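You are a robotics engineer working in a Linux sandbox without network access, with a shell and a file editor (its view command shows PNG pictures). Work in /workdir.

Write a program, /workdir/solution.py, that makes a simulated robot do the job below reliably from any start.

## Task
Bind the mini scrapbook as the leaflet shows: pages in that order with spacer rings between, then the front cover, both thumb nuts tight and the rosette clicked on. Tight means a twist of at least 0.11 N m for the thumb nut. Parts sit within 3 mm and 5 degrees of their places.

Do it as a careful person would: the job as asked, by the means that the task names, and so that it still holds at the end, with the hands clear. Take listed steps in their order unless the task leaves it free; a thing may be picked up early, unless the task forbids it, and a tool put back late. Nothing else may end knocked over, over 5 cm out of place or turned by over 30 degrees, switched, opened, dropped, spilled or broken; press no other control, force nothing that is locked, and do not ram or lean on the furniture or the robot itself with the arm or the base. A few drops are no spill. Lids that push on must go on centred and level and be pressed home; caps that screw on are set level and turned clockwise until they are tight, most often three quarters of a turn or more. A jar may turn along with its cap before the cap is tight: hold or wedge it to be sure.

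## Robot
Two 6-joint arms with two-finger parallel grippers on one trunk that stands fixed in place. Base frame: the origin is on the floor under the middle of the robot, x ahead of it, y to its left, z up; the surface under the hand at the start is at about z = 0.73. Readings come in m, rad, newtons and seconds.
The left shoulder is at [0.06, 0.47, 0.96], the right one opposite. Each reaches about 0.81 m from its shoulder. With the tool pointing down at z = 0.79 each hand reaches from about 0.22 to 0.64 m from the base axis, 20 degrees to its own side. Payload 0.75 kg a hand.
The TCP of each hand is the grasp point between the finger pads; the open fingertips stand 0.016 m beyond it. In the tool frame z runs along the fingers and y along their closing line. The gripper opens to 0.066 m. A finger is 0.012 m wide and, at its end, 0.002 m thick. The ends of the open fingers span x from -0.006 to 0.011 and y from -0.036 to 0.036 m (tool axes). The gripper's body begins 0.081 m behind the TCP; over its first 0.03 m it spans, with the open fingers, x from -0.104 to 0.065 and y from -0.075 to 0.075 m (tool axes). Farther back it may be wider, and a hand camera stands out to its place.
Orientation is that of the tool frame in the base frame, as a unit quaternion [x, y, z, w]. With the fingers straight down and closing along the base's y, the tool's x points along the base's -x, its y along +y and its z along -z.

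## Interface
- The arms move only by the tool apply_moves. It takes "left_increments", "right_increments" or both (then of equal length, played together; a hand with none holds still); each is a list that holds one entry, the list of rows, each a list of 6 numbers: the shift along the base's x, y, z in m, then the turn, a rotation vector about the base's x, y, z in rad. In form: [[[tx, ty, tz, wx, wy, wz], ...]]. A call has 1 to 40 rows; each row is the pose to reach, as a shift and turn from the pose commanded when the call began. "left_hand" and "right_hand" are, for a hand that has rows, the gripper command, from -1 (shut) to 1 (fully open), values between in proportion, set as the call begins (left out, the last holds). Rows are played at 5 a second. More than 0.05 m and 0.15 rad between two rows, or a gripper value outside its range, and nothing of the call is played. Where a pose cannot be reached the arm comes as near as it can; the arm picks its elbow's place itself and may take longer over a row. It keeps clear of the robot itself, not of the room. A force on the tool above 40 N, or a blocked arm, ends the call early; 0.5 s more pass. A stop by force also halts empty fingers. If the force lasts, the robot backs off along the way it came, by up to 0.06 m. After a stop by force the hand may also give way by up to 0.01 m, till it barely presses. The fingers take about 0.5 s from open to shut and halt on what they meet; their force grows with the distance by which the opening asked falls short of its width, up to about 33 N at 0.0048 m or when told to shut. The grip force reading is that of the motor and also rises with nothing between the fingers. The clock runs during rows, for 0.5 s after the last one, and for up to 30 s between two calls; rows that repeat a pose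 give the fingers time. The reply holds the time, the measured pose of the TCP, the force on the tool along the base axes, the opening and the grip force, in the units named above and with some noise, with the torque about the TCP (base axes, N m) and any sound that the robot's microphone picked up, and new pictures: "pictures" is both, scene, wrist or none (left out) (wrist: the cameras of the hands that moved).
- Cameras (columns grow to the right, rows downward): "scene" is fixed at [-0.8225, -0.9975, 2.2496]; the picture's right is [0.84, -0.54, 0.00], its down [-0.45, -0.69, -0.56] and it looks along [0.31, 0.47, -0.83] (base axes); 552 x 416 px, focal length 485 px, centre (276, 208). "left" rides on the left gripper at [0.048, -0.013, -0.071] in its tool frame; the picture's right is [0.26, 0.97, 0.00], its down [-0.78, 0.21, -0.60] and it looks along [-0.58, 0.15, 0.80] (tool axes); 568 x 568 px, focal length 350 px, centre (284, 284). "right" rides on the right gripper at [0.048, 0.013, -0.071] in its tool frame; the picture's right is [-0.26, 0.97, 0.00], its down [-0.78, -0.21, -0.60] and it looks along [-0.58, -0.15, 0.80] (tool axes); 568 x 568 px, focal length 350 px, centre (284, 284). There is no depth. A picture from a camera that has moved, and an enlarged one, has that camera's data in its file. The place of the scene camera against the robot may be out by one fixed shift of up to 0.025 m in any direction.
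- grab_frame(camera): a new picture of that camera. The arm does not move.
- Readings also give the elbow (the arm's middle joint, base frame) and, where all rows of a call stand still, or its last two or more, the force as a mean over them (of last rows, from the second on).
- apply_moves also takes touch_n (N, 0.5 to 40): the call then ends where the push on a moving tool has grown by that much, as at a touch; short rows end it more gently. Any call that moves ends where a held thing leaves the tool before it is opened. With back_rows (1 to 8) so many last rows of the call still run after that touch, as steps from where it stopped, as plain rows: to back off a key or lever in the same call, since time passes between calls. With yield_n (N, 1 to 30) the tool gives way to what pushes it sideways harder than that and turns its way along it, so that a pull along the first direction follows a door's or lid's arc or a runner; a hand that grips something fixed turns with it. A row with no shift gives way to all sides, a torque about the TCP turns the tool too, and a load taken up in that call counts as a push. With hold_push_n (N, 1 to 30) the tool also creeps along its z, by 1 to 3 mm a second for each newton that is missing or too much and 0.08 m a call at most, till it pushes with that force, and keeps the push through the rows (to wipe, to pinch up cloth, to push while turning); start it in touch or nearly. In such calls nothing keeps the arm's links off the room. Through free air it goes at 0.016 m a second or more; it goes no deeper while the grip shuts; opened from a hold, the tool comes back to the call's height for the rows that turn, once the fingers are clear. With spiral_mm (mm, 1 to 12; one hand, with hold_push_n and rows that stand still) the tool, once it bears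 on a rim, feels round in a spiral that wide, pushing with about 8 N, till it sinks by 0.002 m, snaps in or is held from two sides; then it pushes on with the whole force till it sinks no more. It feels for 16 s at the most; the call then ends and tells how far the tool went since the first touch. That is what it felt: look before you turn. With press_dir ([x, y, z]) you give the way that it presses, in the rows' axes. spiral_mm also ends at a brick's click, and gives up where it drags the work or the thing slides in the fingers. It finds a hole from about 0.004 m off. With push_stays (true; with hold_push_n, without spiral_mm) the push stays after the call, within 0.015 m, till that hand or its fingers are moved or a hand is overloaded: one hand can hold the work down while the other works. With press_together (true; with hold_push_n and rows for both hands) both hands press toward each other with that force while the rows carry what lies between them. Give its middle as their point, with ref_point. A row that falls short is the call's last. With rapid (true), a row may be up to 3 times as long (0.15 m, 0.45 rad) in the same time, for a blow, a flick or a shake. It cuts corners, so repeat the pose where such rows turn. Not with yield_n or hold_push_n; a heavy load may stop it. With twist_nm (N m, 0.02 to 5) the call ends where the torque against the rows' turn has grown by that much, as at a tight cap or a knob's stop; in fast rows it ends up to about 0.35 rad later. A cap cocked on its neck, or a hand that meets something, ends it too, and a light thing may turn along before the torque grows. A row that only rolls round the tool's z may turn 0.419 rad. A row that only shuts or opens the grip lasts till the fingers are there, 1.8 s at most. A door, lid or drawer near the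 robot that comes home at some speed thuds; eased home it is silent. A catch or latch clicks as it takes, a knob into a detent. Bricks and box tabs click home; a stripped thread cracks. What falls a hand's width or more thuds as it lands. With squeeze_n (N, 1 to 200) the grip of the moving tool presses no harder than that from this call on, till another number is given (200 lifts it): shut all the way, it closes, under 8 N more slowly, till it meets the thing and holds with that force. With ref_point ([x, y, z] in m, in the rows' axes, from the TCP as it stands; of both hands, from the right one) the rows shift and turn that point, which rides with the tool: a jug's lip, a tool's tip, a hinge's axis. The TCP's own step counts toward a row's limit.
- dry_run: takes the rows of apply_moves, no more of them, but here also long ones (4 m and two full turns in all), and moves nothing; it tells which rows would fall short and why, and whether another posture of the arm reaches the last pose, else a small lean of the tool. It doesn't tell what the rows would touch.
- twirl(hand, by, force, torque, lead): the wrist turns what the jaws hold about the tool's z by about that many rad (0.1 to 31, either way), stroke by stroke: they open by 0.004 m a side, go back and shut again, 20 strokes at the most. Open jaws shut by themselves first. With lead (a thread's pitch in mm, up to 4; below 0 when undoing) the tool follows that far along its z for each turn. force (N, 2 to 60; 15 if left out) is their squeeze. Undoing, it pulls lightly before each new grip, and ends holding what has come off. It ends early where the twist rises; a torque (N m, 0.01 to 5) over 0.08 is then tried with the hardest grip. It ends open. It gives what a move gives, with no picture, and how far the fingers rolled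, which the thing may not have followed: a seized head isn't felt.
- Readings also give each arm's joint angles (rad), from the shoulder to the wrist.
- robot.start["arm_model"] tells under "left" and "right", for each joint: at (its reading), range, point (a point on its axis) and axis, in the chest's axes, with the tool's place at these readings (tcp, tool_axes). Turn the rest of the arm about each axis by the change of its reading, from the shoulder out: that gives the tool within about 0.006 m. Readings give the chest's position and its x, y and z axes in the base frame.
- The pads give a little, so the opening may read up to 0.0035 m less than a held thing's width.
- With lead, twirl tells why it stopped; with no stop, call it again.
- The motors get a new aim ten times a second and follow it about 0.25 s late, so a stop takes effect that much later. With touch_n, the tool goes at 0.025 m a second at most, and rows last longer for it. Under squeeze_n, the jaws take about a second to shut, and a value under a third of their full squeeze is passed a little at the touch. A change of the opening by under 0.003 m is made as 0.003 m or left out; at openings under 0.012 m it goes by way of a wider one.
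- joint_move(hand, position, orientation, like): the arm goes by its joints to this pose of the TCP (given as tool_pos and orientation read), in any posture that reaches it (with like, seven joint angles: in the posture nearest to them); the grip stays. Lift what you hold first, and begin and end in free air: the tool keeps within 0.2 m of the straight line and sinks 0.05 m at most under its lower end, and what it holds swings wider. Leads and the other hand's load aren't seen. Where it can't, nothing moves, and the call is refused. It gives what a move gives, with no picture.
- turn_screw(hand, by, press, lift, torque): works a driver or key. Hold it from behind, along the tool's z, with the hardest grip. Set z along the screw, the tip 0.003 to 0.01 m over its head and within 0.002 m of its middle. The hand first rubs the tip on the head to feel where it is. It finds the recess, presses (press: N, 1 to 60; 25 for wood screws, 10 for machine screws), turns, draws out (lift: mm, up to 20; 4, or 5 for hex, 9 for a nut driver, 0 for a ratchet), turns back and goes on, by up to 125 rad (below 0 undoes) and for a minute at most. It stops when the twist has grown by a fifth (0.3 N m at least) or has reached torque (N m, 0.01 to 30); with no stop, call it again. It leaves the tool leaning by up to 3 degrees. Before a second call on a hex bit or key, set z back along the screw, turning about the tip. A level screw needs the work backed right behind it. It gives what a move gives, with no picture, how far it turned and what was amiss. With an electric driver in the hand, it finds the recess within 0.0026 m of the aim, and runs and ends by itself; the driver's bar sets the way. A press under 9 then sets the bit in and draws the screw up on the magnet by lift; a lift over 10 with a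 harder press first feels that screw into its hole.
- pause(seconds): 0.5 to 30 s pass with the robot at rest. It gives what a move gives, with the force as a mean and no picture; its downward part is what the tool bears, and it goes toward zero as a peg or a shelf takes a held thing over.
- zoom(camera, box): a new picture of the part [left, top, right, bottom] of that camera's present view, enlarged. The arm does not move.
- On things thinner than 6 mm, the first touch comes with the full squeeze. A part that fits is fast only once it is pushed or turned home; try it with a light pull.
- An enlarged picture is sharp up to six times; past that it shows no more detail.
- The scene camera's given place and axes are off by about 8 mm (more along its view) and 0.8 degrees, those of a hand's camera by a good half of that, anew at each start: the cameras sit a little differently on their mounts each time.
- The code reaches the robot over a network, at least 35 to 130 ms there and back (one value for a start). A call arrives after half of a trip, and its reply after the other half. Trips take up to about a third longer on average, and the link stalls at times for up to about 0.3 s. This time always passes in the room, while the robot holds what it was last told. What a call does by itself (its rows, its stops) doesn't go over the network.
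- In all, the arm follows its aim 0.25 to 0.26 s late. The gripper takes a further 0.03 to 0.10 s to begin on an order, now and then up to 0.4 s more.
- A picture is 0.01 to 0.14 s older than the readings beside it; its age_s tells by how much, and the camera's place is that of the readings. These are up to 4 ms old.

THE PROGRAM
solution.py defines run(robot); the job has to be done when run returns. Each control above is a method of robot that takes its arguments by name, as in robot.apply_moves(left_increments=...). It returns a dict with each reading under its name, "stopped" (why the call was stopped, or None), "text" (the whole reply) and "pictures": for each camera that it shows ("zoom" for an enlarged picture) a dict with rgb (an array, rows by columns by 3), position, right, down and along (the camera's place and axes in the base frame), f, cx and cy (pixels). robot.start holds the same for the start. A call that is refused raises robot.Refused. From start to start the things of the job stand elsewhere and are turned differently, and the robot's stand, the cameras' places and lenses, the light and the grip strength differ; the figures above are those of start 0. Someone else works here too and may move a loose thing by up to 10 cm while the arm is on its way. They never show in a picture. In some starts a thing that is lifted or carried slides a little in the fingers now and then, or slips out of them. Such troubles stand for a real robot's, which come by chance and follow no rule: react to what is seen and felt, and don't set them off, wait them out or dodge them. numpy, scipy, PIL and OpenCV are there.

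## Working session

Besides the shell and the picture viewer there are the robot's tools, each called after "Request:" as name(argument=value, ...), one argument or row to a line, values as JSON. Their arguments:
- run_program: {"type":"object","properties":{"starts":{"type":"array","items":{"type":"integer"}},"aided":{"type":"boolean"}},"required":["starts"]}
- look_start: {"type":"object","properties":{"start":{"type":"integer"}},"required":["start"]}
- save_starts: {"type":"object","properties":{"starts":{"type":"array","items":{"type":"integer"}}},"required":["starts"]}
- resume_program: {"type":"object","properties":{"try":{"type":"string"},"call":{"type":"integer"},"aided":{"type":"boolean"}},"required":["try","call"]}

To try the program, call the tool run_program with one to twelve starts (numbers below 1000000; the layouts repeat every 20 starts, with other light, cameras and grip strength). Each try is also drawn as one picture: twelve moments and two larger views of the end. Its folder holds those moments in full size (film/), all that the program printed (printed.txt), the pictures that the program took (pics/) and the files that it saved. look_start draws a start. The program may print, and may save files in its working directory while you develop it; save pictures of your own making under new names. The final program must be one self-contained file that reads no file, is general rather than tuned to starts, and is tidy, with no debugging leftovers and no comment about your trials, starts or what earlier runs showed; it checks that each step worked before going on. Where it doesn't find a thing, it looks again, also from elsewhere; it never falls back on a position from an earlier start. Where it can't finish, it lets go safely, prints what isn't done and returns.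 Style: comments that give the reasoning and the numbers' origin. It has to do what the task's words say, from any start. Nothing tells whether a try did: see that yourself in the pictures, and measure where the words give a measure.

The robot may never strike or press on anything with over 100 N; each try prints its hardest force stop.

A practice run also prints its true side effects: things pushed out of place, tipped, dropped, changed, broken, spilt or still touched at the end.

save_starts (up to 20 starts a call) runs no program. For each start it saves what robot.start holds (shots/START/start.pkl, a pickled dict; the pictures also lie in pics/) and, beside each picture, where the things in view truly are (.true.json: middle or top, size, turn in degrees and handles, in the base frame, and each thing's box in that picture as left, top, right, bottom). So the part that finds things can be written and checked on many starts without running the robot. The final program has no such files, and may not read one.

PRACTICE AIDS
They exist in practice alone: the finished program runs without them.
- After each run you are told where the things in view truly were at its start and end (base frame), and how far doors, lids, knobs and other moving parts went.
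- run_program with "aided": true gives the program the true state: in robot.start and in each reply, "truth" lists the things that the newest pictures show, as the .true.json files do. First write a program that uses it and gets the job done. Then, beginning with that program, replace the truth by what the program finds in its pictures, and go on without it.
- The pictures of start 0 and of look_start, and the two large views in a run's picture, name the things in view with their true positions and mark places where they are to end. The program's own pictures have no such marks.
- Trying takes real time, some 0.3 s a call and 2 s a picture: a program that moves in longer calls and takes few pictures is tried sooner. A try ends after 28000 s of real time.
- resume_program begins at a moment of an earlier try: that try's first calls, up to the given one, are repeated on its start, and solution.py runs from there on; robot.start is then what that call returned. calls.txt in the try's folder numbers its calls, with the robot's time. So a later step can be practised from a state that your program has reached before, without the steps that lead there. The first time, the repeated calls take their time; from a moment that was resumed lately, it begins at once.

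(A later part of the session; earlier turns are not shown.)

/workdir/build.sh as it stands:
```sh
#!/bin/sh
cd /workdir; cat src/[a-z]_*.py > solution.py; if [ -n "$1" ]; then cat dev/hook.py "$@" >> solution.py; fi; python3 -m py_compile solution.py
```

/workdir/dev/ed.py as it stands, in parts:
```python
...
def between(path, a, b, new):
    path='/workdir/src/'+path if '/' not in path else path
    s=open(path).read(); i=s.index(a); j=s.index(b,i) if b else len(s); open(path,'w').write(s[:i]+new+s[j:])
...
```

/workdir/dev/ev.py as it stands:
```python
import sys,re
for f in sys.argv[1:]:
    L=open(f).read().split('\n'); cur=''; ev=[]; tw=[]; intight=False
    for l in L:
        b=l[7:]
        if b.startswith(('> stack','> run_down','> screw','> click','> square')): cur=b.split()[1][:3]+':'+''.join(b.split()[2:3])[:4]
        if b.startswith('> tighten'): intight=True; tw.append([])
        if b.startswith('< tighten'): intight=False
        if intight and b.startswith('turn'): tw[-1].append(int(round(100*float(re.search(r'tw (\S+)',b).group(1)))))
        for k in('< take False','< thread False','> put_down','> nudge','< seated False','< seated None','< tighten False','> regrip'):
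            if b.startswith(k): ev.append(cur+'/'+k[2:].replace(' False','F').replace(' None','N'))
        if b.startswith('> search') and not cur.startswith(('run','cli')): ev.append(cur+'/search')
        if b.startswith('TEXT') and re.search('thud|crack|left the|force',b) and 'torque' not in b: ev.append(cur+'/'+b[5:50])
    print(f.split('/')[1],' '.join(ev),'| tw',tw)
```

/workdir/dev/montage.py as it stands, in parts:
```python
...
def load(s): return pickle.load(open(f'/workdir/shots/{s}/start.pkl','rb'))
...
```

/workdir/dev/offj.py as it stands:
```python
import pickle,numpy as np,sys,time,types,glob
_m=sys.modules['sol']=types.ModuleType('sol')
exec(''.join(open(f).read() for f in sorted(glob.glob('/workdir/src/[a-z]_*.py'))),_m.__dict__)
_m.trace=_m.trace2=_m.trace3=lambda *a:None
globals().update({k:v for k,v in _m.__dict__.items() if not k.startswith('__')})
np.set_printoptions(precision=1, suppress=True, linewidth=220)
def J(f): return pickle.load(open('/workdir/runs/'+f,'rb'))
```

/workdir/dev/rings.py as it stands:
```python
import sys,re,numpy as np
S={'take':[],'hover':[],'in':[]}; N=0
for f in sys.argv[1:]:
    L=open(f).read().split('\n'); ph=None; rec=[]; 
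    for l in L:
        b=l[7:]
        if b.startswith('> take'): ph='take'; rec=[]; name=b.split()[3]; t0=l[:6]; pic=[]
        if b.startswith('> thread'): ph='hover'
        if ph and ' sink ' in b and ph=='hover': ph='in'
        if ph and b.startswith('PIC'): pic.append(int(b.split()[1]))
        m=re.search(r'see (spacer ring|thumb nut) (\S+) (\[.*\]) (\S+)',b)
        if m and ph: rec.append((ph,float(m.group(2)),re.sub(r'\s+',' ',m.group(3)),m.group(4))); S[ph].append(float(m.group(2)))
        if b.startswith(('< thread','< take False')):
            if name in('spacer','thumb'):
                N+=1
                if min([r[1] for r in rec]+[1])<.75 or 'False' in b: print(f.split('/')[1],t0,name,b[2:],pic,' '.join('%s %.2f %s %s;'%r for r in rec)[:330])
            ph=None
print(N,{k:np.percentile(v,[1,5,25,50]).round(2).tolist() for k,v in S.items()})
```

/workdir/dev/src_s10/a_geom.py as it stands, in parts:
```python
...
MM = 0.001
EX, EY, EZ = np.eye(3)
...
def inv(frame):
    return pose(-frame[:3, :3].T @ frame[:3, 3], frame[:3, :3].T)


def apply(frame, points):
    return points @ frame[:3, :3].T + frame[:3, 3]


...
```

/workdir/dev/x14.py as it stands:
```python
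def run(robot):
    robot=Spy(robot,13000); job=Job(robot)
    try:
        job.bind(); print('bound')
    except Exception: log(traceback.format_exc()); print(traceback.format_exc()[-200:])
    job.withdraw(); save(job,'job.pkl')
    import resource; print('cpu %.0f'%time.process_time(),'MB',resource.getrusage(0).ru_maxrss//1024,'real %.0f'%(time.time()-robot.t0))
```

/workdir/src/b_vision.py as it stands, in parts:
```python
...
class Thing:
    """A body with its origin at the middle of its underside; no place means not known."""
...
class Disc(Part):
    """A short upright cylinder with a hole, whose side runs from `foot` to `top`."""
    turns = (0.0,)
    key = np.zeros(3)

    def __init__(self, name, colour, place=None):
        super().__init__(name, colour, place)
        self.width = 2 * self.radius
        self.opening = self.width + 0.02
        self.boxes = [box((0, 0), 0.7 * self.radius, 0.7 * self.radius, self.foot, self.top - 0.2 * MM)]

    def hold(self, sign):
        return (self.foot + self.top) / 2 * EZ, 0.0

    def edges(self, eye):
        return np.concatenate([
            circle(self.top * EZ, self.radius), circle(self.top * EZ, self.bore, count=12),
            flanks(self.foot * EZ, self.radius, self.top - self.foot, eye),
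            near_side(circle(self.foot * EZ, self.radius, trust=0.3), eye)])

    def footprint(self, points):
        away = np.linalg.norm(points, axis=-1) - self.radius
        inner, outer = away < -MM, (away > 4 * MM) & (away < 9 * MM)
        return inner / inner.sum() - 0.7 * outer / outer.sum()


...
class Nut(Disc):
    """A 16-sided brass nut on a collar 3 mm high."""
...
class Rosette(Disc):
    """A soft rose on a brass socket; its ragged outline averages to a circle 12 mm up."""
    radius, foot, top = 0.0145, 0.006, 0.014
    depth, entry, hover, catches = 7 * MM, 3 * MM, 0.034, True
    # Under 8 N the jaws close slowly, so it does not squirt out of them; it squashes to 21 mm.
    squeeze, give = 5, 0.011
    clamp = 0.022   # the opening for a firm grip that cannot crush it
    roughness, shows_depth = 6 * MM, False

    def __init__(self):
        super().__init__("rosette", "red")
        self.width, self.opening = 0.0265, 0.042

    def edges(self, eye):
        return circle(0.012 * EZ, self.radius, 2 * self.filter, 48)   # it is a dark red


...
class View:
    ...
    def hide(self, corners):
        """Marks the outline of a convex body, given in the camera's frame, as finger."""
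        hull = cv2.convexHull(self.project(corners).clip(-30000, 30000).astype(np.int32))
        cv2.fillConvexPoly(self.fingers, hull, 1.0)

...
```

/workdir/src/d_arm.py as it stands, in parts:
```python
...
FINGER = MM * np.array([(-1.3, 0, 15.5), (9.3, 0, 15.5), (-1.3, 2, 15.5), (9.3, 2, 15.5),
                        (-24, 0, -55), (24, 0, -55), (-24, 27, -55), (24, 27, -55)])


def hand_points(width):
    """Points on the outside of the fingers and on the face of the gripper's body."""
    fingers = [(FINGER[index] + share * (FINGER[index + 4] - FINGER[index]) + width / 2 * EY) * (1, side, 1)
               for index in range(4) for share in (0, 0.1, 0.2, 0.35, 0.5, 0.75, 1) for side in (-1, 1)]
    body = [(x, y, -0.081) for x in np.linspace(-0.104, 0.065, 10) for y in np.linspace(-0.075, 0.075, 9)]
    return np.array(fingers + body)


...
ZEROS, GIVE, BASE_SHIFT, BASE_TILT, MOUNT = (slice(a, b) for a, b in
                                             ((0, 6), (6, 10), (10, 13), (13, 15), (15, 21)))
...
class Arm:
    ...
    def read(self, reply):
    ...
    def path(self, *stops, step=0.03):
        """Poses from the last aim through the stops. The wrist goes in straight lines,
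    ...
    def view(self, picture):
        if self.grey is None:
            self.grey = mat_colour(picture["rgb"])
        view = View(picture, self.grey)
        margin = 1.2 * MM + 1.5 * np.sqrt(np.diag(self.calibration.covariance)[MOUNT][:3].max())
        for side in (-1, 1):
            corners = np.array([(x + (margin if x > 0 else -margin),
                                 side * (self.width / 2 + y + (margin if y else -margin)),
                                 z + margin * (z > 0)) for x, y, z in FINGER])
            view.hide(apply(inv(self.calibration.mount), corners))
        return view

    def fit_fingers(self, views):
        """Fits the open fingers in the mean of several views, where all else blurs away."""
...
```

View /tmp/a.png

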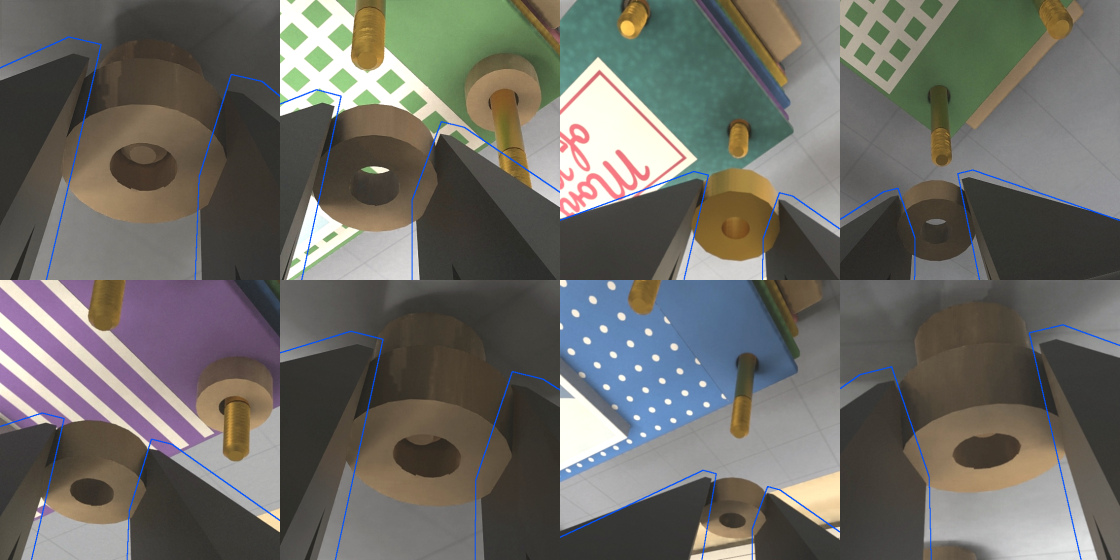

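```bash
cd /workdir && python3 - <<'E'
import sys; sys.path.insert(0,'dev'); from ed import *
sub(D,'''                        (-24, 0, -55), (24, 0, -55), (-24, 27, -55), (24, 27, -55)])
''','''                        (-24, 3, -55), (24, 6, -55), (-24, 27, -55), (24, 27, -55)])
OUTWARD = np.array([(x, y, z) for z in (1, -1) for y in (-1, 1) for x in (-1, 1)])
''')
between(D,'''        margin = 1.2 * MM + 1.5''','''        return view

    def fit_fingers''','''        margin = 2 * np.sqrt(np.diag(self.calibration.covariance)[MOUNT][:3].max())
        finger = FINGER + margin * OUTWARD + self.width / 2 * EY
        for side in (-1, 1):
            view.hide(apply(inv(self.calibration.mount), finger * (1, side, 1)))
''')
sub(B,'''    turns = (0.0,)
    key = np.zeros(3)
''','''    turns = (0.0,)
    key = np.zeros(3)
    proof = 0.7     # one that lies a few mm nearer along the line of sight gives two thirds
''')
sub(B,'''    roughness, shows_depth = 6 * MM, False
''','''    roughness, shows_depth, proof = 6 * MM, False, Thing.proof
''')
E
cat > dev/t70.py <<'E'
exec(open('/workdir/dev/offj.py').read())
job=J('043_start295/job.pkl'); st=pickle.load(open('shots/360/start.pkl','rb'))
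for a in job.arms:
    a.grey=None; v=a.view(st['pictures'][a.side]); print(a.grey,v.fingers.mean(),hand_points(.03).shape)
print(Rosette().proof,Nut().proof)
E
python3 dev/t70.py && ./build.sh dev/x14.py && mkdir -p dev/src_s11 && cp src/*.py dev/src_s11/
```

```text
[121. 119. 116.] 0.32727262 (146, 3)
[133. 126. 119.] 0.3936285 (146, 3)
0.6 0.7
```

Request:
run_program(
  starts=[290,360,362,365,382,386,324,359,367,311,393,356],
  aided=true,
)

```text
start 290: the program ran to its end; ended at 1126 s after 903 calls; force stops 0; side effects: none; picture: runs/049_start290/film.png
truly, at the start (base frame, m): photo page middle [0.433, -0.27, 0.759], turned -90.0 degrees; spacer ring middle [0.333, 0.25, 0.757], turned -90.0 degrees; spacer ring middle [0.333, -0.39, 0.757], turned -90.0 degrees; photo page middle [0.533, 0.12, 0.759], turned -90.0 degrees; spacer ring middle [0.383, 0.25, 0.757], turned -90.0 degrees; spacer ring middle [0.383, -0.39, 0.757], turned -90.0 degrees; photo page middle [0.333, -0.27, 0.759], turned -90.0 degrees; spacer ring middle [0.433, 0.25, 0.757], turned -90.0 degrees; spacer ring middle [0.433, -0.39, 0.757], turned -90.0 degrees; photo page middle [0.333, 0.12, 0.759], turned -90.0 degrees; spacer ring middle [0.483, 0.25, 0.757], turned -90.0 degrees; spacer ring middle [0.483, -0.39, 0.757], turned -90.0 degrees; photo page middle [0.533, -0.27, 0.759], turned -90.0 degrees; spacer ring middle [0.533, 0.25, 0.757], turned -90.0 degrees; spacer ring middle [0.533, -0.39, 0.757], turned -90.0 degrees; front cover middle [0.433, 0.12, 0.758], turned -90.0 degrees
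truly, at the end (base frame, m): photo page middle [0.477, -0.075, 0.755], turned -90.0 degrees; photo page middle [0.477, -0.075, 0.764], turned -90.0 degrees; photo page middle [0.477, -0.075, 0.773], turned -90.0 degrees; photo page middle [0.477, -0.074, 0.782], turned -91.0 degrees; photo page middle [0.476, -0.075, 0.791], turned -91.0 degrees; front cover middle [0.477, -0.075, 0.799], turned -90.0 degrees; thumb nut middle [0.459, -0.019, 0.804], turned 54.0 degrees; snap rosette middle [0.477, -0.123, 0.808], turned 88.0 degrees; binding board middle [0.433, -0.07, 0.744], turned -90.0 degrees; back cover middle [0.477, -0.076, 0.778], turned -90.0 degrees; pink baby t-shirt middle [0.66, -0.616, 0.752], its own corners (two of the hem, then the upper outer ends) [[0.707, -0.643, 0.732], [0.647, -0.673, 0.732], [0.612, -0.645, 0.731], [0.738, -0.549, 0.731]], the middle of its top edge [0.631, -0.623, 0.76], 28% lying open
bound
cpu 46 MB 145 real 2896

start 360: the program ran to its end; ended at 1202 s after 975 calls; force stops 0; side effects: none; picture: runs/049_start360/film.png
truly, at the start (base frame, m): photo page middle [0.433, -0.22, 0.759], turned -90.0 degrees; spacer ring middle [0.333, 0.3, 0.757], turned -90.0 degrees; spacer ring middle [0.333, -0.34, 0.757], turned -90.0 degrees; photo page middle [0.533, 0.17, 0.759], turned -90.0 degrees; spacer ring middle [0.383, 0.3, 0.757], turned -90.0 degrees; spacer ring middle [0.383, -0.34, 0.757], turned -90.0 degrees; photo page middle [0.333, -0.22, 0.759], turned -90.0 degrees; spacer ring middle [0.433, -0.34, 0.757], turned -90.0 degrees; photo page middle [0.333, 0.17, 0.759], turned -90.0 degrees; spacer ring middle [0.483, -0.34, 0.757], turned -90.0 degrees; photo page middle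 [0.533, -0.22, 0.759], turned -90.0 degrees; spacer ring middle [0.533, -0.34, 0.757], turned -90.0 degrees; front cover middle [0.433, 0.17, 0.758], turned -90.0 degrees; thumb nut middle [0.358, 0.045, 0.753], turned 90.0 degrees; thumb nut middle [0.34, -0.013, 0.753], turned 114.0 degrees; snap rosette middle [0.358, -0.082, 0.757], turned 90.0 degrees
truly, at the end (base frame, m): photo page middle [0.478, -0.025, 0.755], turned -90.0 degrees; photo page middle [0.478, -0.024, 0.764], turned -91.0 degrees; photo page middle [0.478, -0.024, 0.773], turned -90.0 degrees; photo page middle [0.478, -0.024, 0.782], turned -90.0 degrees; photo page middle [0.478, -0.024, 0.791], turned -90.0 degrees; front cover middle [0.478, -0.025, 0.799], turned -89.0 degrees; snap rosette middle [0.479, -0.073, 0.808], turned 88.0 degrees; binding board middle [0.433, -0.02, 0.744], turned -90.0 degrees; back cover middle [0.478, -0.025, 0.778], turned -90.0 degrees; pink baby t-shirt middle [0.66, -0.566, 0.752], its own corners (two of the hem, then the upper outer ends) [[0.707, -0.593, 0.732], [0.647, -0.623, 0.732], [0.612, -0.595, 0.731], [0.738, -0.499, 0.731]], the middle of its top edge [0.631, -0.573, 0.76], 28% lying open
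bound
cpu 53 MB 148 real 2834

start 362: the program ran to its end; ended at 1106 s after 851 calls; force stops 0; side effects: none; picture: runs/049_start362/film.png
truly, at the start (base frame, m): photo page middle [0.383, -0.22, 0.759], turned -90.0 degrees; spacer ring middle [0.283, 0.3, 0.757], turned -90.0 degrees; photo page middle [0.483, 0.17, 0.759], turned -90.0 degrees; spacer ring middle [0.333, 0.3, 0.757], turned -90.0 degrees; photo page middle [0.283, -0.22, 0.759], turned -90.0 degrees; spacer ring middle [0.383, 0.3, 0.757], turned -90.0 degrees; spacer ring middle [0.383, -0.34, 0.757], turned -90.0 degrees; photo page middle [0.283, 0.17, 0.759], turned -90.0 degrees; spacer ring middle [0.433, 0.3, 0.757], turned -90.0 degrees; spacer ring middle [0.433, -0.34, 0.757], turned -90.0 degrees; photo page middle [0.483, -0.22, 0.759], turned -90.0 degrees; spacer ring middle [0.483, -0.34, 0.757], turned -90.0 degrees; front cover middle [0.383, 0.17, 0.758], turned -90.0 degrees; thumb nut middle [0.308, 0.045, 0.753], turned 90.0 degrees; back cover middle [0.428, -0.025, 0.778], turned -90.0 degrees; binding board middle [0.383, -0.02, 0.744], turned -90.0 degrees
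truly, at the end (base frame, m): photo page middle [0.428, -0.025, 0.755], turned -90.0 degrees; photo page middle [0.429, -0.024, 0.764], turned -90.0 degrees; photo page middle [0.428, -0.024, 0.773], turned -89.0 degrees; photo page middle [0.428, -0.024, 0.782], turned -90.0 degrees; photo page middle [0.428, -0.024, 0.791], turned -90.0 degrees; front cover middle [0.428, -0.024, 0.799], turned -89.0 degrees; snap rosette middle [0.428, -0.072, 0.808], turned 42.0 degrees; pink baby t-shirt middle [0.61, -0.566, 0.752], its own corners (two of the hem, then the upper outer ends) [[0.657, -0.593, 0.732], [0.597, -0.623, 0.732], [0.562, -0.595, 0.731], [0.688, -0.499, 0.731]], the middle of its top edge [0.581, -0.573, 0.76], 28% lying open; binding board middle [0.383, -0.02, 0.744], turned -90.0 degrees; back cover middle [0.428, -0.025, 0.778], turned -90.0 degrees
bound
cpu 43 MB 148 real 2221

start 365: the program ran to its end; ended at 1246 s after 1068 calls; force stops 0; side effects: none; picture: runs/049_start365/film.png
truly, at the start (base frame, m): photo page middle [0.383, -0.219, 0.759], turned -90.0 degrees; spacer ring middle [0.283, 0.3, 0.757], turned -90.0 degrees; spacer ring middle [0.283, -0.34, 0.757], turned -90.0 degrees; photo page middle [0.483, 0.171, 0.759], turned -90.0 degrees; spacer ring middle [0.333, 0.3, 0.757], turned -90.0 degrees; spacer ring middle [0.333, -0.34, 0.757], turned -90.0 degrees; photo page middle [0.283, -0.219, 0.759], turned -90.0 degrees; spacer ring middle [0.383, 0.3, 0.757], turned -90.0 degrees; spacer ring middle [0.383, -0.34, 0.757], turned -90.0 degrees; photo page middle [0.283, 0.171, 0.759], turned -90.0 degrees; spacer ring middle [0.433, 0.3, 0.757], turned -90.0 degrees; spacer ring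 middle [0.433, -0.34, 0.757], turned -90.0 degrees; photo page middle [0.483, -0.219, 0.759], turned -90.0 degrees; spacer ring middle [0.483, -0.34, 0.757], turned -90.0 degrees; front cover middle [0.383, 0.17, 0.758], turned -90.0 degrees; thumb nut middle [0.308, 0.045, 0.753], turned 90.0 degrees
truly, at the end (base frame, m): photo page middle [0.428, -0.024, 0.755], turned -90.0 degrees; photo page middle [0.428, -0.024, 0.764], turned -91.0 degrees; photo page middle [0.428, -0.024, 0.773], turned -90.0 degrees; photo page middle [0.428, -0.023, 0.782], turned -90.0 degrees; photo page middle [0.427, -0.023, 0.791], turned -90.0 degrees; front cover middle [0.427, -0.024, 0.799], turned -90.0 degrees; thumb nut middle [0.447, 0.032, 0.804], turned 65.0 degrees; snap rosette middle [0.422, -0.077, 0.81], turned -22.0 degrees; pink baby t-shirt middle [0.61, -0.566, 0.752], its own corners (two of the hem, then the upper outer ends) [[0.657, -0.593, 0.732], [0.597, -0.623, 0.732], [0.562, -0.595, 0.731], [0.689, -0.499, 0.731]], the middle of its top edge [0.581, -0.573, 0.76], 28% lying open; binding board middle [0.383, -0.02, 0.744], turned -90.0 degrees; back cover middle [0.428, -0.024, 0.778], turned -90.0 degrees
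                                           ~^^^^^^^^^^^^^
  File "solution.py", line 1796, in click
    raise Unfinished("the rosette would not snap on")
sol.Unfinished: the rosette would not snap on

cpu 62 MB 146 real 2846

start 382: the program ran to its end; ended at 1087 s after 897 calls; force stops 0; side effects: none; picture: runs/049_start382/film.png
truly, at the start (base frame, m): photo page middle [0.383, -0.22, 0.759], turned -90.0 degrees; spacer ring middle [0.283, 0.3, 0.757], turned -90.0 degrees; spacer ring middle [0.283, -0.34, 0.757], turned -90.0 degrees; photo page middle [0.483, 0.17, 0.759], turned -90.0 degrees; spacer ring middle [0.333, 0.3, 0.757], turned -90.0 degrees; spacer ring middle [0.333, -0.34, 0.757], turned -90.0 degrees; photo page middle [0.283, -0.22, 0.759], turned -90.0 degrees; spacer ring middle [0.383, 0.3, 0.757], turned -90.0 degrees; spacer ring middle [0.383, -0.34, 0.757], turned -90.0 degrees; photo page middle [0.283, 0.17, 0.759], turned -90.0 degrees; spacer ring middle [0.433, 0.3, 0.757], turned -90.0 degrees; spacer ring middle [0.433, -0.34, 0.757], turned -90.0 degrees; photo page middle [0.483, -0.22, 0.759], turned -90.0 degrees; spacer ring middle [0.483, -0.34, 0.757], turned -90.0 degrees; front cover middle [0.383, 0.17, 0.758], turned -90.0 degrees; thumb nut middle [0.308, 0.045, 0.753], turned 90.0 degrees
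truly, at the end (base frame, m): photo page middle [0.428, -0.025, 0.755], turned -89.0 degrees; photo page middle [0.428, -0.024, 0.764], turned -89.0 degrees; photo page middle [0.427, -0.025, 0.773], turned -89.0 degrees; photo page middle [0.428, -0.024, 0.782], turned -88.0 degrees; photo page middle [0.427, -0.024, 0.791], turned -89.0 degrees; front cover middle [0.427, -0.024, 0.799], turned -89.0 degrees; snap rosette middle [0.428, -0.072, 0.808], turned 41.0 degrees; pink baby t-shirt middle [0.61, -0.566, 0.752], its own corners (two of the hem, then the upper outer ends) [[0.657, -0.593, 0.732], [0.597, -0.623, 0.732], [0.562, -0.595, 0.731], [0.688, -0.499, 0.731]], the middle of its top edge [0.581, -0.573, 0.76], 28% lying open; binding board middle [0.383, -0.02, 0.744], turned -90.0 degrees; back cover middle [0.428, -0.025, 0.778], turned -89.0 degrees
bound
cpu 46 MB 148 real 2099

start 386: the program ran to its end; ended at 1159 s after 905 calls; force stops 0; side effects: none; picture: runs/049_start386/film.png
truly, at the start (base frame, m): photo page middle [0.483, -0.27, 0.759], turned -90.0 degrees; spacer ring middle [0.383, 0.25, 0.757], turned -90.0 degrees; spacer ring middle [0.383, -0.39, 0.757], turned -90.0 degrees; photo page middle [0.583, 0.12, 0.759], turned -90.0 degrees; spacer ring middle [0.433, 0.25, 0.757], turned -90.0 degrees; spacer ring middle [0.433, -0.39, 0.757], turned -90.0 degrees; photo page middle [0.383, -0.27, 0.759], turned -90.0 degrees; spacer ring middle [0.483, 0.25, 0.757], turned -90.0 degrees; spacer ring middle [0.483, -0.39, 0.757], turned -90.0 degrees; photo page middle [0.383, 0.12, 0.759], turned -90.0 degrees; spacer ring middle [0.533, 0.25, 0.757], turned -90.0 degrees; spacer ring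 middle [0.533, -0.39, 0.757], turned -90.0 degrees; photo page middle [0.583, -0.27, 0.759], turned -90.0 degrees; spacer ring middle [0.583, 0.25, 0.757], turned -90.0 degrees; spacer ring middle [0.583, -0.39, 0.757], turned -90.0 degrees; front cover middle [0.483, 0.12, 0.758], turned -90.0 degrees
truly, at the end (base frame, m): photo page middle [0.528, -0.075, 0.755], turned -92.0 degrees; photo page middle [0.527, -0.075, 0.764], turned -93.0 degrees; photo page middle [0.527, -0.075, 0.773], turned -92.0 degrees; photo page middle [0.526, -0.075, 0.782], turned -92.0 degrees; photo page middle [0.526, -0.075, 0.791], turned -92.0 degrees; front cover middle [0.529, -0.075, 0.799], turned -91.0 degrees; thumb nut middle [0.51, -0.019, 0.804], turned -40.0 degrees; snap rosette middle [0.528, -0.123, 0.808], turned 87.0 degrees; binding board middle [0.483, -0.07, 0.744], turned -90.0 degrees; back cover middle [0.528, -0.075, 0.778], turned -91.0 degrees
bound
cpu 47 MB 147 real 3610

start 324: the program ran to its end; ended at 1116 s after 922 calls; force stops 0; side effects: none; picture: runs/049_start324/film.png
truly, at the start (base frame, m): photo page middle [0.383, -0.27, 0.759], turned -90.0 degrees; spacer ring middle [0.283, 0.25, 0.757], turned -90.0 degrees; photo page middle [0.483, 0.12, 0.759], turned -90.0 degrees; spacer ring middle [0.333, 0.25, 0.757], turned -90.0 degrees; photo page middle [0.283, -0.27, 0.759], turned -90.0 degrees; spacer ring middle [0.383, 0.25, 0.757], turned -90.0 degrees; spacer ring middle [0.383, -0.39, 0.757], turned -90.0 degrees; photo page middle [0.283, 0.12, 0.759], turned -90.0 degrees; spacer ring middle [0.433, 0.25, 0.757], turned -90.0 degrees; spacer ring middle [0.433, -0.39, 0.757], turned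 -90.0 degrees; photo page middle [0.483, -0.27, 0.759], turned -90.0 degrees; spacer ring middle [0.483, -0.39, 0.757], turned -90.0 degrees; front cover middle [0.383, 0.12, 0.758], turned -90.0 degrees; thumb nut middle [0.308, -0.005, 0.753], turned 90.0 degrees; thumb nut middle [0.308, -0.065, 0.753], turned 90.0 degrees; snap rosette middle [0.308, -0.132, 0.757], turned 90.0 degrees
truly, at the end (base frame, m): photo page middle [0.428, -0.075, 0.755], turned -91.0 degrees; photo page middle [0.427, -0.075, 0.764], turned -92.0 degrees; photo page middle [0.427, -0.075, 0.773], turned -91.0 degrees; photo page middle [0.427, -0.075, 0.782], turned -91.0 degrees; photo page middle [0.428, -0.074, 0.791], turned -90.0 degrees; front cover middle [0.427, -0.075, 0.799], turned -91.0 degrees; snap rosette middle [0.426, -0.123, 0.808], turned 85.0 degrees; binding board middle [0.383, -0.07, 0.744], turned -90.0 degrees; back cover middle [0.428, -0.075, 0.778], turned -91.0 degrees; mini scrapbook leaflet middle [0.699, -0.16, 0.863], turned -97.0 degrees; pink baby t-shirt middle [0.61, -0.616, 0.752], its own corners (two of the hem, then the upper outer ends) [[0.657, -0.643, 0.732], [0.597, -0.673, 0.732], [0.562, -0.645, 0.731], [0.688, -0.549, 0.731]], the middle of its top edge [0.581, -0.623, 0.76], 28% lying open
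bound
cpu 47 MB 146 real 2534

start 359: the program ran to its end; ended at 1142 s after 946 calls; force stops 0; side effects: none; picture: runs/049_start359/film.png
truly, at the start (base frame, m): photo page middle [0.383, -0.27, 0.759], turned -90.0 degrees; spacer ring middle [0.283, 0.25, 0.757], turned -90.0 degrees; spacer ring middle [0.283, -0.39, 0.757], turned -90.0 degrees; photo page middle [0.483, 0.12, 0.759], turned -90.0 degrees; spacer ring middle [0.333, 0.25, 0.757], turned -90.0 degrees; spacer ring middle [0.333, -0.39, 0.757], turned -90.0 degrees; photo page middle [0.283, -0.27, 0.759], turned -90.0 degrees; spacer ring middle [0.383, 0.25, 0.757], turned -90.0 degrees; spacer ring middle [0.383, -0.39, 0.757], turned -90.0 degrees; photo page middle [0.283, 0.12, 0.759], turned -90.0 degrees; spacer ring middle [0.433, 0.25, 0.757], turned -90.0 degrees; spacer ring middle [0.433, -0.39, 0.757], turned -90.0 degrees; photo page middle [0.483, -0.27, 0.759], turned -90.0 degrees; spacer ring middle [0.483, 0.25, 0.757], turned -90.0 degrees; spacer ring middle [0.483, -0.39, 0.757], turned -90.0 degrees; front cover middle [0.383, 0.12, 0.758], turned -90.0 degrees
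truly, at the end (base frame, m): photo page middle [0.428, -0.075, 0.755], turned -91.0 degrees; photo page middle [0.427, -0.074, 0.764], turned -92.0 degrees; photo page middle [0.426, -0.074, 0.773], turned -92.0 degrees; photo page middle [0.427, -0.074, 0.782], turned -91.0 degrees; photo page middle [0.427, -0.074, 0.791], turned -91.0 degrees; front cover middle [0.426, -0.074, 0.799], turned -91.0 degrees; snap rosette middle [0.425, -0.122, 0.808], turned 86.0 degrees; binding board middle [0.383, -0.07, 0.744], turned -90.0 degrees; back cover middle [0.428, -0.075, 0.778], turned -91.0 degrees; pink baby t-shirt middle [0.61, -0.616, 0.752], its own corners (two of the hem, then the upper outer ends) [[0.657, -0.643, 0.732], [0.597, -0.673, 0.732], [0.562, -0.645, 0.731], [0.688, -0.549, 0.731]], the middle of its top edge [0.581, -0.623, 0.76], 28% lying open; mini scrapbook leaflet middle [0.716, -0.136, 0.863], turned -106.0 degrees
bound
cpu 45 MB 145 real 2559

start 367: the program ran to its end; ended at 1077 s after 913 calls; force stops 0; side effects: none; picture: runs/049_start367/film.png
truly, at the start (base frame, m): photo page middle [0.383, -0.22, 0.759], turned -90.0 degrees; spacer ring middle [0.283, 0.3, 0.757], turned -90.0 degrees; photo page middle [0.483, 0.17, 0.759], turned -90.0 degrees; spacer ring middle [0.333, 0.3, 0.757], turned -90.0 degrees; photo page middle [0.283, -0.22, 0.759], turned -90.0 degrees; spacer ring middle [0.383, 0.3, 0.757], turned -90.0 degrees; spacer ring middle [0.383, -0.34, 0.757], turned -90.0 degrees; photo page middle [0.283, 0.17, 0.759], turned -90.0 degrees; spacer ring middle [0.433, 0.3, 0.757], turned -90.0 degrees; spacer ring middle [0.433, -0.34, 0.757], turned -90.0 degrees; photo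 page middle [0.483, -0.22, 0.759], turned -90.0 degrees; spacer ring middle [0.483, -0.34, 0.757], turned -90.0 degrees; front cover middle [0.383, 0.17, 0.758], turned -90.0 degrees; thumb nut middle [0.308, 0.045, 0.753], turned 90.0 degrees; thumb nut middle [0.308, -0.015, 0.753], turned 90.0 degrees; snap rosette middle [0.308, -0.082, 0.757], turned 90.0 degrees
truly, at the end (base frame, m): photo page middle [0.428, -0.025, 0.755], turned -89.0 degrees; spacer ring middle [0.446, 0.031, 0.757], turned -120.0 degrees; spacer ring middle [0.408, 0.03, 0.757], turned -114.0 degrees; photo page middle [0.427, -0.024, 0.764], turned -89.0 degrees; spacer ring middle [0.445, 0.031, 0.766], turned -112.0 degrees; spacer ring middle [0.408, 0.031, 0.766], turned -53.0 degrees; photo page middle [0.427, -0.024, 0.773], turned -89.0 degrees; spacer ring middle [0.445, 0.031, 0.775], turned -115.0 degrees; spacer ring middle [0.407, 0.031, 0.775], turned -52.0 degrees; photo page middle [0.427, -0.024, 0.782], turned -89.0 degrees; spacer ring middle [0.445, 0.031, 0.784], turned -117.0 degrees; spacer ring middle [0.407, 0.03, 0.784], turned -50.0 degrees; photo page middle [0.426, -0.024, 0.791], turned -90.0 degrees; spacer ring middle [0.445, 0.031, 0.792], turned -121.0 degrees; spacer ring middle [0.407, 0.03, 0.792], turned -48.0 degrees; front cover middle [0.427, -0.026, 0.799], turned -89.0 degrees
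bound
cpu 46 MB 148 real 2177

start 311: the program ran to its end; ended at 1020 s after 856 calls; force stops 0; side effects: none; picture: runs/049_start311/film.png
truly, at the start (base frame, m): photo page middle [0.383, -0.27, 0.759], turned -90.0 degrees; spacer ring middle [0.283, 0.25, 0.757], turned -90.0 degrees; spacer ring middle [0.283, -0.39, 0.757], turned -90.0 degrees; photo page middle [0.483, 0.12, 0.759], turned -90.0 degrees; spacer ring middle [0.333, 0.25, 0.757], turned -90.0 degrees; spacer ring middle [0.333, -0.39, 0.757], turned -90.0 degrees; photo page middle [0.283, -0.27, 0.759], turned -90.0 degrees; spacer ring middle [0.383, 0.25, 0.757], turned -90.0 degrees; spacer ring middle [0.383, -0.39, 0.757], turned -90.0 degrees; photo page middle [0.283, 0.12, 0.759], turned -90.0 degrees; spacer ring middle [0.433, -0.39, 0.757], turned -90.0 degrees; photo page middle [0.483, -0.27, 0.759], turned -90.0 degrees; spacer ring middle [0.483, -0.39, 0.757], turned -90.0 degrees; front cover middle [0.383, 0.12, 0.758], turned -90.0 degrees; thumb nut middle [0.308, -0.005, 0.753], turned 90.0 degrees; thumb nut middle [0.308, -0.065, 0.753], turned 90.0 degrees
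truly, at the end (base frame, m): photo page middle [0.428, -0.076, 0.755], turned -90.0 degrees; photo page middle [0.426, -0.075, 0.764], turned -91.0 degrees; photo page middle [0.426, -0.075, 0.773], turned -91.0 degrees; photo page middle [0.426, -0.074, 0.782], turned -90.0 degrees; photo page middle [0.426, -0.074, 0.791], turned -90.0 degrees; front cover middle [0.427, -0.075, 0.799], turned -90.0 degrees; snap rosette middle [0.427, -0.123, 0.808], turned 86.0 degrees; binding board middle [0.383, -0.07, 0.744], turned -90.0 degrees; back cover middle [0.427, -0.076, 0.778], turned -90.0 degrees; pink baby t-shirt middle [0.61, -0.616, 0.752], its own corners (two of the hem, then the upper outer ends) [[0.657, -0.643, 0.732], [0.597, -0.673, 0.732], [0.562, -0.645, 0.731], [0.688, -0.549, 0.731]], the middle of its top edge [0.581, -0.623, 0.76], 28% lying open
bound
cpu 45 MB 148 real 2258

start 393: the program ran to its end; ended at 1023 s after 854 calls; force stops 0; side effects: none; picture: runs/049_start393/film.png
truly, at the start (base frame, m): photo page middle [0.383, -0.22, 0.759], turned -90.0 degrees; spacer ring middle [0.283, 0.3, 0.757], turned -90.0 degrees; spacer ring middle [0.283, -0.34, 0.757], turned -90.0 degrees; photo page middle [0.483, 0.17, 0.759], turned -90.0 degrees; spacer ring middle [0.333, 0.3, 0.757], turned -90.0 degrees; spacer ring middle [0.333, -0.34, 0.757], turned -90.0 degrees; photo page middle [0.283, -0.22, 0.759], turned -90.0 degrees; spacer ring middle [0.383, 0.3, 0.757], turned -90.0 degrees; spacer ring middle [0.383, -0.34, 0.757], turned -90.0 degrees; photo page middle [0.283, 0.17, 0.759], turned -90.0 degrees; spacer ring middle [0.433, 0.3, 0.757], turned -90.0 degrees; spacer ring middle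 [0.433, -0.34, 0.757], turned -90.0 degrees; photo page middle [0.483, -0.22, 0.759], turned -90.0 degrees; spacer ring middle [0.483, -0.34, 0.757], turned -90.0 degrees; front cover middle [0.383, 0.17, 0.758], turned -90.0 degrees; thumb nut middle [0.291, 0.063, 0.753], turned 73.0 degrees
truly, at the end (base frame, m): photo page middle [0.428, -0.025, 0.755], turned -91.0 degrees; photo page middle [0.427, -0.024, 0.764], turned -90.0 degrees; photo page middle [0.427, -0.024, 0.773], turned -91.0 degrees; photo page middle [0.427, -0.024, 0.782], turned -91.0 degrees; photo page middle [0.427, -0.024, 0.791], turned -90.0 degrees; front cover middle [0.427, -0.024, 0.799], turned -91.0 degrees; thumb nut middle [0.447, 0.031, 0.804], turned 65.0 degrees; snap rosette middle [0.426, -0.072, 0.808], turned 86.0 degrees; pink baby t-shirt middle [0.61, -0.566, 0.752], its own corners (two of the hem, then the upper outer ends) [[0.657, -0.593, 0.732], [0.597, -0.623, 0.732], [0.562, -0.595, 0.731], [0.688, -0.499, 0.731]], the middle of its top edge [0.581, -0.573, 0.76], 28% lying open; binding board middle [0.383, -0.02, 0.744], turned -90.0 degrees; back cover middle [0.428, -0.025, 0.778], turned -91.0 degrees; mini scrapbook leaflet middle [0.67, -0.125, 0.863], turned -86.0 degrees
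bound
cpu 44 MB 148 real 2084

start 356: the program ran to its end; ended at 1194 s after 930 calls; force stops 0; side effects: none; picture: runs/049_start356/film.png
truly, at the start (base frame, m): photo page middle [0.483, -0.269, 0.759], turned -90.0 degrees; spacer ring middle [0.383, 0.25, 0.757], turned -90.0 degrees; spacer ring middle [0.383, -0.39, 0.757], turned -90.0 degrees; photo page middle [0.583, 0.121, 0.759], turned -90.0 degrees; spacer ring middle [0.433, 0.25, 0.757], turned -90.0 degrees; spacer ring middle [0.433, -0.39, 0.757], turned -90.0 degrees; photo page middle [0.383, -0.269, 0.759], turned -90.0 degrees; spacer ring middle [0.483, 0.25, 0.757], turned -90.0 degrees; spacer ring middle [0.483, -0.39, 0.757], turned -90.0 degrees; photo page middle [0.383, 0.121, 0.759], turned -90.0 degrees; spacer ring middle [0.533, 0.25, 0.757], turned -90.0 degrees; spacer ring middle [0.533, -0.39, 0.757], turned -90.0 degrees; photo page middle [0.583, -0.269, 0.759], turned -90.0 degrees; spacer ring middle [0.583, 0.25, 0.757], turned -90.0 degrees; spacer ring middle [0.583, -0.39, 0.757], turned -90.0 degrees; front cover middle [0.483, 0.12, 0.758], turned -90.0 degrees
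truly, at the end (base frame, m): photo page middle [0.528, -0.075, 0.755], turned -91.0 degrees; photo page middle [0.526, -0.075, 0.764], turned -92.0 degrees; photo page middle [0.526, -0.074, 0.773], turned -91.0 degrees; photo page middle [0.526, -0.074, 0.782], turned -91.0 degrees; photo page middle [0.526, -0.074, 0.791], turned -90.0 degrees; front cover middle [0.529, -0.075, 0.799], turned -89.0 degrees; thumb nut middle [0.509, -0.019, 0.804], turned 51.0 degrees; snap rosette middle [0.53, -0.123, 0.808], turned 43.0 degrees; binding board middle [0.483, -0.07, 0.744], turned -90.0 degrees; back cover middle [0.527, -0.075, 0.778], turned -90.0 degrees
bound
cpu 44 MB 147 real 3544
```

```bash
cd /workdir
python3 dev/ev.py runs/049_*/log.txt | sed 's/| tw.*//' | cut -c1-400; awk '/> click/{p=1} p' runs/049_start365/log.txt | grep -v -E "desc|press|release|> (pick|plan|take|mount)" | cut -c1-190 | head -75
```

```text
049_start290 sta:pink/seatedF sta:pink/nudge sta:pink/regrip sta:pink/seatedF sta:pink/nudge sta:pink/regrip 
049_start311 sta:purp/stopped in row 4 (right hand): the held thing sta:purp/threadF sta:purp/search 
049_start324 sta:pink/seatedF sta:pink/nudge sta:pink/regrip 
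049_start356 sta:pink/seatedF sta:pink/nudge sta:pink/regrip 
049_start359  
049_start360 sta:spac/threadF sta:spac/put_down 
049_start362  
049_start365 cli:rose/seatedF cli:rose/regrip cli:rose/seatedN cli:rose/seatedF cli:rose/seatedF 
049_start367 sta:fron/stopped in row 6 (left hand): the held thing  sta:fron/threadF sta:fron/search sta:fron/threadF sta:fron/put_down 
049_start382 sta:pink/seatedF sta:pink/nudge sta:pink/regrip sta:pink/seatedF sta:pink/nudge sta:pink/regrip 
049_start386 sta:pink/seatedF sta:pink/nudge sta:pink/regrip 
049_start393  
 969.0 > click rosette
 969.0 > search rosette
 974.1 PIC 116
 974.1 PIC 117
 974.1    r see rosette 0.92 [ 0.7 -0.5  0. ] 0.0
 974.1   plan right lean 6 slide 0 at [-71.  -54.5   0. ] yaw 87 tilt 0
 977.7 TRUTH rosette(313,-15,757|31|0)
 977.7 PIC 118
 977.7    r see rosette 0.00 [-0.  0.  0.] 0.0
 977.7 > search rosette
 981.0 TRUTH rosette(312,24,757|39|0)
 981.0 PIC 119
 981.0 PIC 120
 981.0    r see rosette 1.00 [-0.  -0.4  0. ] 0.0
 981.0   plan right lean 6 slide 0 at [-71.7  44.1   0. ] yaw 92 tilt 0
 985.1 PIC 121
 985.1    r see rosette 0.89 [-0.1  0.7  0. ] 0.0
 993.0   width 0.0 -> 23.2 force 3.2
 994.9 < take True
 994.9 > thread right
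 997.7 TRUTH rosette(424,-74,849|1|0)
 997.7 PIC 122
 997.7    r see rosette 0.96 [-0.   0.  -1.9] 0.3
 997.7    r see stud 0.96 [-0.6  0.7 -0. ] 0.0
1008.5   width 22.0 -> 26.6 force 27.1
1011.0    r sink 0.0 [-0.   0.2  5.2] 0.1 [1.4 0.8 3.2] w 26.6 lead -7.5 [([425, -73, 816], 3)]
1011.9    r sink 0.3 [-0.2 -0.1  1.6] 0.1 [1.7 2.7 3.9] w 26.6 lead -7.3 [([425, -73, 813], 3)]
1012.7    r sink 0.9 [-0.7 -0.3  0.8] 0.1 [0.4 1.  7.3] w 26.6 lead -6.6 [([425, -74, 812], 3)]
1012.7 < thread True
1026.5   width 38.5 -> 37.6 force 0.1
1026.5 > seated right rosette
1029.0 TRUTH page(428,-24,755|-91|0) page(427,-24,764|-92|0) page(428,-24,773|-91|0) page(427,-24,782|-91|0) rosette(422,-79,810|2|22)
1029.0 PIC 123
1029.0    r see rosette 0.87 [-5.3 -0.4  0. ] 0.0
1029.0    r see back cover 0.00 [-0. -0.  0.] 0.0
1029.0 < seated False
1029.0   plan right lean 6 slide 0 at [ 41.2 -56.5  51. ] yaw 48 tilt 0
1031.2 PIC 124
1031.2    r see rosette 0.89 [-0.3  0.1  0. ] 0.0
1038.0   width 0.0 -> 26.3 force 6.4
1039.5 < take True
1039.5 > thread right
1040.9 TRUTH rosette(421,-76,846|8|23)
1040.9 PIC 125
1040.9    r see rosette 0.74 [-0.  -0.   1.3] 0.4
1040.9    r see stud 0.89 [-1.1 -0.2  0. ] 0.0
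1047.6   width 22.0 -> 25.7 force 26.2
1050.4    r sink 0.0 [-0.2 -0.4  5.9] -0.1 [-0.3 -0.2  3.5] w 25.7 lead -7.2 [([423, -75, 816], 23)]
1051.3    r sink 0.5 [0.7 0.  2.3] -0.1 [2.1 1.9 4.3] w 25.7 lead -6.7 [([424, -74, 812], 23)]
1052.1    r sink 1.8 [ 0.7 -0.1  1.9] -0.1 [2.2 3.1 8.5] w 25.7 lead -5.4 [([424, -74, 812], 23)]
1052.9    r sink 3.0 [ 0.8 -0.1  1.8] -0.0 [ 2.9  1.8 12.8] w 25.7 lead -4.0 [([424, -74, 812], 23)]
1053.7    r sink 4.2 [ 1.1 -0.2  1.8] -0.0 [ 1.1  1.1 13.2] w 25.7 lead -2.5 [([424, -74, 812], 23)]
1054.5    r sink 4.7 [ 1.2 -0.5  1.3] -0.0 [ 3.2  1.8 13.8] w 25.7 lead -1.5 [([425, -75, 811], 23)]
1054.5 TRUTH rosette(425,-75,811|8|23)
1054.5 PIC 126
1054.5    r see rosette 0.74 [ 0.  -0.   0.3] 0.8
1054.5    r see stud 0.00 [-0. -0.  0.] 0.0
1054.5    r in [ 1.  -0.7 -1.4] 0.0 [ 3.2  1.8 13.8] w 25.7 lead -1.5 [([425, -75, 811], 23)]
1056.7 TRUTH rosette(419,-79,838|8|22) cover(428,-25,778|-91|0)
1056.7 PIC 127
1056.7    r see rosette 0.81 [ 0.   0.  -0.3] 1.0
1056.7    r see stud 0.32 [ 2.8 -0.8  0. ] 0.0
1064.9   width 22.0 -> 25.7 force 26.8
1067.4    r sink 0.0 [0.4 0.3 6.2] 0.0 [2.6 3.3 4.5] w 25.7 lead -7.5 [([424, -74, 816], 23)]
1068.4    r sink 0.0 [0.5 0.2 2.3] 0.0 [2.  2.9 4.9] w 25.7 lead -7.5 [([424, -74, 812], 23)]
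1069.2    r sink 1.5 [0.6 0.2 2.1] 0.0 [3.1 3.  8.8] w 25.7 lead -6.0 [([424, -74, 812], 23)]
1069.9    r sink 2.9 [0.6 0.1 2.1] -0.1 [1.4 1.2 9.1] w 25.7 lead -4.4 [([424, -74, 812], 23)]
1070.7    r sink 4.1 [0.8 0.1 2. ] -0.1 [ 0.9  0.4 13. ] w 25.7 lead -3.0 [([424, -74, 812], 23)]
1071.5    r sink 5.1 [1.1 0.1 1.9] -0.1 [ 2.6  3.5 16.2] w 25.7 lead -1.5 [([424, -74, 812], 23)]
1071.5 TRUTH rosette(424,-74,812|8|23)
1071.5 PIC 128
1071.5    r see rosette 0.74 [-0.   0.  -0.3] 1.1
1071.5    r see stud 0.00 [-0. -0.  0.] 0.0
1071.5    r in [ 0.9 -0.1 -1.4] 0.0 [ 2.6  3.5 16.2] w 25.7 lead -1.5 [([424, -74, 812], 23)]
1073.8 TRUTH rosette(420,-78,840|8|22)
```

```bash
cd /workdir && awk '/> click/{p=1} p' runs/049_start365/log.txt | awk '$1>997 && $1<1027' | grep -E "desc|press|TEXT" | sed -E 's/ tau \[[^]]*\]//; s/ e \[[^]]*\]//' | cut -c1-170 | head -30; echo; for f in runs/049_*/log.txt runs/043_*/log.txt; do awk '/> click/{p=1} p' $f | awk -v f=$f '/ sink /{s=$0} /TRUTH.*rosette/{r=$0} /< thread/{ if(!d){ sub(/.*lead/,"",s); print substr(f,6,12), s; d=1 } }'; done
```

```text
 997.7    r desc [-2.3 -0.4 35. ] 0.5 [12.6 13.9 -0.7] w 22.3 lead -28.1 [([424, -74, 849], 0)]
 998.8    r desc [ 0.2  0.6 35.2] 0.3 [ 8.8  9.9 -0.8] w 22.3 lead -24.1 [([426, -73, 849], 1)]
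1000.0    r desc [ 2.   2.  33.3] 0.0 [6.2 8.6 1.7] w 22.3 lead -18.0 [([428, -71, 847], 2)]
1001.1    r desc [ 2.1  2.5 30.1] -0.0 [5.  6.1 2.2] w 22.3 lead -13.3 [([428, -71, 844], 2)]
1002.1    r desc [ 0.9  0.8 27.5] -0.0 [-2.4 -2.9  0.5] w 22.3 lead -11.6 [([427, -73, 841], 2)]
1003.3    r desc [ 1.8  1.6 23.6] -0.0 [2.5 1.5 3.7] w 22.3 lead -7.5 [([428, -72, 837], 2)]
1004.1    r desc [ 1.3  1.1 20. ] -0.1 [2.7 2.8 3.2] w 22.3 lead -7.2 [([427, -73, 834], 2)]
1004.9    r desc [-0.4 -1.  15. ] 0.0 [-6.3 -7.2  0.4] w 23.9 lead -9.7 [([425, -74, 829], 1)]
1005.7    r desc [-0.4  0.3 14.9] 0.0 [-3.1 -3.4  1.9] w 26.8 lead -8.4 [([425, -73, 829], 3)]
1006.5    r desc [-0.3 -0.2 14.2] 0.0 [-1.4 -2.4  3.5] w 26.8 lead -7.8 [([425, -74, 828], 2)]
1007.3    r desc [-0.2 -0.3 13.3] 0.0 [1. 0. 4.] w 26.8 lead -7.5 [([425, -74, 827], 2)]
1008.5    r desc [-0.6 -0.2 12.9] 0.0 [-0.5  0.   2.5] w 26.6 lead -7.8 [([425, -73, 827], 3)]
1009.5    r desc [-0.2  0.1  8. ] 0.1 [2.6 3.5 3.5] w 26.6 lead -6.8 [([425, -73, 822], 3)]
1010.2    r desc [-0.3  0.2  3.7] 0.1 [2.  1.2 3.8] w 26.6 lead -7.2 [([425, -73, 818], 3)]
1011.0    r desc [-0.   0.2  2.2] 0.1 [1.4 0.8 3.2] w 26.6 lead -7.5 [([425, -73, 816], 3)]
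1013.6 press 4.0 [ 43.4 -52.3  52.7] F [ 8.6  7.2 12.2] w 26.6 [([427, -24, 799], 0), ([425, -73, 812], 3), ([428, -25, 778], 0)]
1014.6 press 6.5 [ 43.3 -52.4  52.6] F [ 2.7  1.5 11.2] w 26.6 [([427, -24, 799], 0), ([425, -74, 812], 3), ([428, -25, 778], 0)]
1015.6 press 9.0 [ 43.1 -52.6  52.6] F [10.1 10.2 15. ] w 26.6 [([427, -24, 799], 0), ([425, -74, 812], 3), ([428, -25, 778], 0)]
1016.6 press 11.5 [ 42.9 -53.   52.4] F [ 2.2  2.  17.4] w 26.6 [([427, -24, 799], 0), ([425, -74, 812], 3), ([428, -25, 778], 0)]
1017.6 press 14.0 [ 42.6 -53.3  52.5] F [ 9.1  8.9 19.4] w 26.5 [([427, -24, 799], 0), ([424, -74, 812], 3), ([428, -25, 778], 0)]
1018.5 press 16.5 [ 42.1 -53.8  52.2] F [ 6.7  5.7 17.8] w 26.5 [([427, -24, 799], 0), ([424, -75, 811], 5), ([428, -25, 778], 0)]
1019.5 press 19.0 [ 40.5 -57.5  49.5] F [ 4.4  4.7 23.5] w 25.9 [([427, -24, 799], 0), ([423, -78, 810], 24), ([428, -25, 778], 0)]
1020.5 press 21.5 [ 40.3 -57.6  49.4] F [ 2.8  1.4 25.2] w 25.9 [([427, -24, 799], 0), ([422, -78, 810], 24), ([428, -25, 778], 0)]
1022.0 press 24.0 [ 38.3 -58.2  44.7] F [ 9.8  8.6 24.9] w 25.0 [([426, -25, 798], 1), ([421, -79, 808], 22), ([427, -25, 778], 0)]
1022.9 press 26.5 [ 38.  -58.4  44.4] F [ 7.3  6.1 27.5] w 25.0 [([426, -25, 798], 1), ([421, -79, 808], 22), ([427, -25, 778], 0)]
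1023.9 press 29.0 [ 37.9 -58.5  44.2] F [ 9.5  8.6 29.8] w 25.0 [([426, -25, 798], 1), ([421, -79, 808], 22), ([427, -25, 778], 0)]

049_start290  -3.9 [([477, -123, 809], 1)]
049_start311  -2.0 [([427, -122, 809], 0)]
049_start324  -2.7 [([426, -124, 809], 0)]
049_start356  -3.3 [([530, -123, 809], 2)]
049_start359  -2.0 [([425, -122, 809], 2)]
049_start360  -8.0 [([478, -73, 809], 0)]
049_start362  -9.0 [([427, -72, 809], 0)]
049_start365  -6.6 [([425, -74, 812], 3)]
049_start367  -7.4 []
049_start382  -1.3 [([428, -72, 809], 0)]
049_start386  -1.4 [([528, -123, 808], 0)]
049_start393  -7.7 [([426, -72, 809], 1)]
043_start280  -6.6 [([477, -71, 809], 1)]
043_start281  -3.3 [([430, -123, 810], 1)]
043_start282  -6.3 [([427, -72, 809], 0)]
043_start283  -5.2 [([427, -72, 809], 2)]
043_start284  0.7 [([427, -122, 809], 0)]
043_start286  -5.0 [([530, -123, 809], 1)]
043_start287  -6.2 [([427, -72, 809], 1)]
043_start289  -3.9 [([528, -123, 809], 1)]
043_start295  -8.4 [([530, -73, 810], 1)]
043_start296  -3.3 [([530, -123, 810], 2)]
043_start298  -8.6 [([476, -22, 809], 1)]
```

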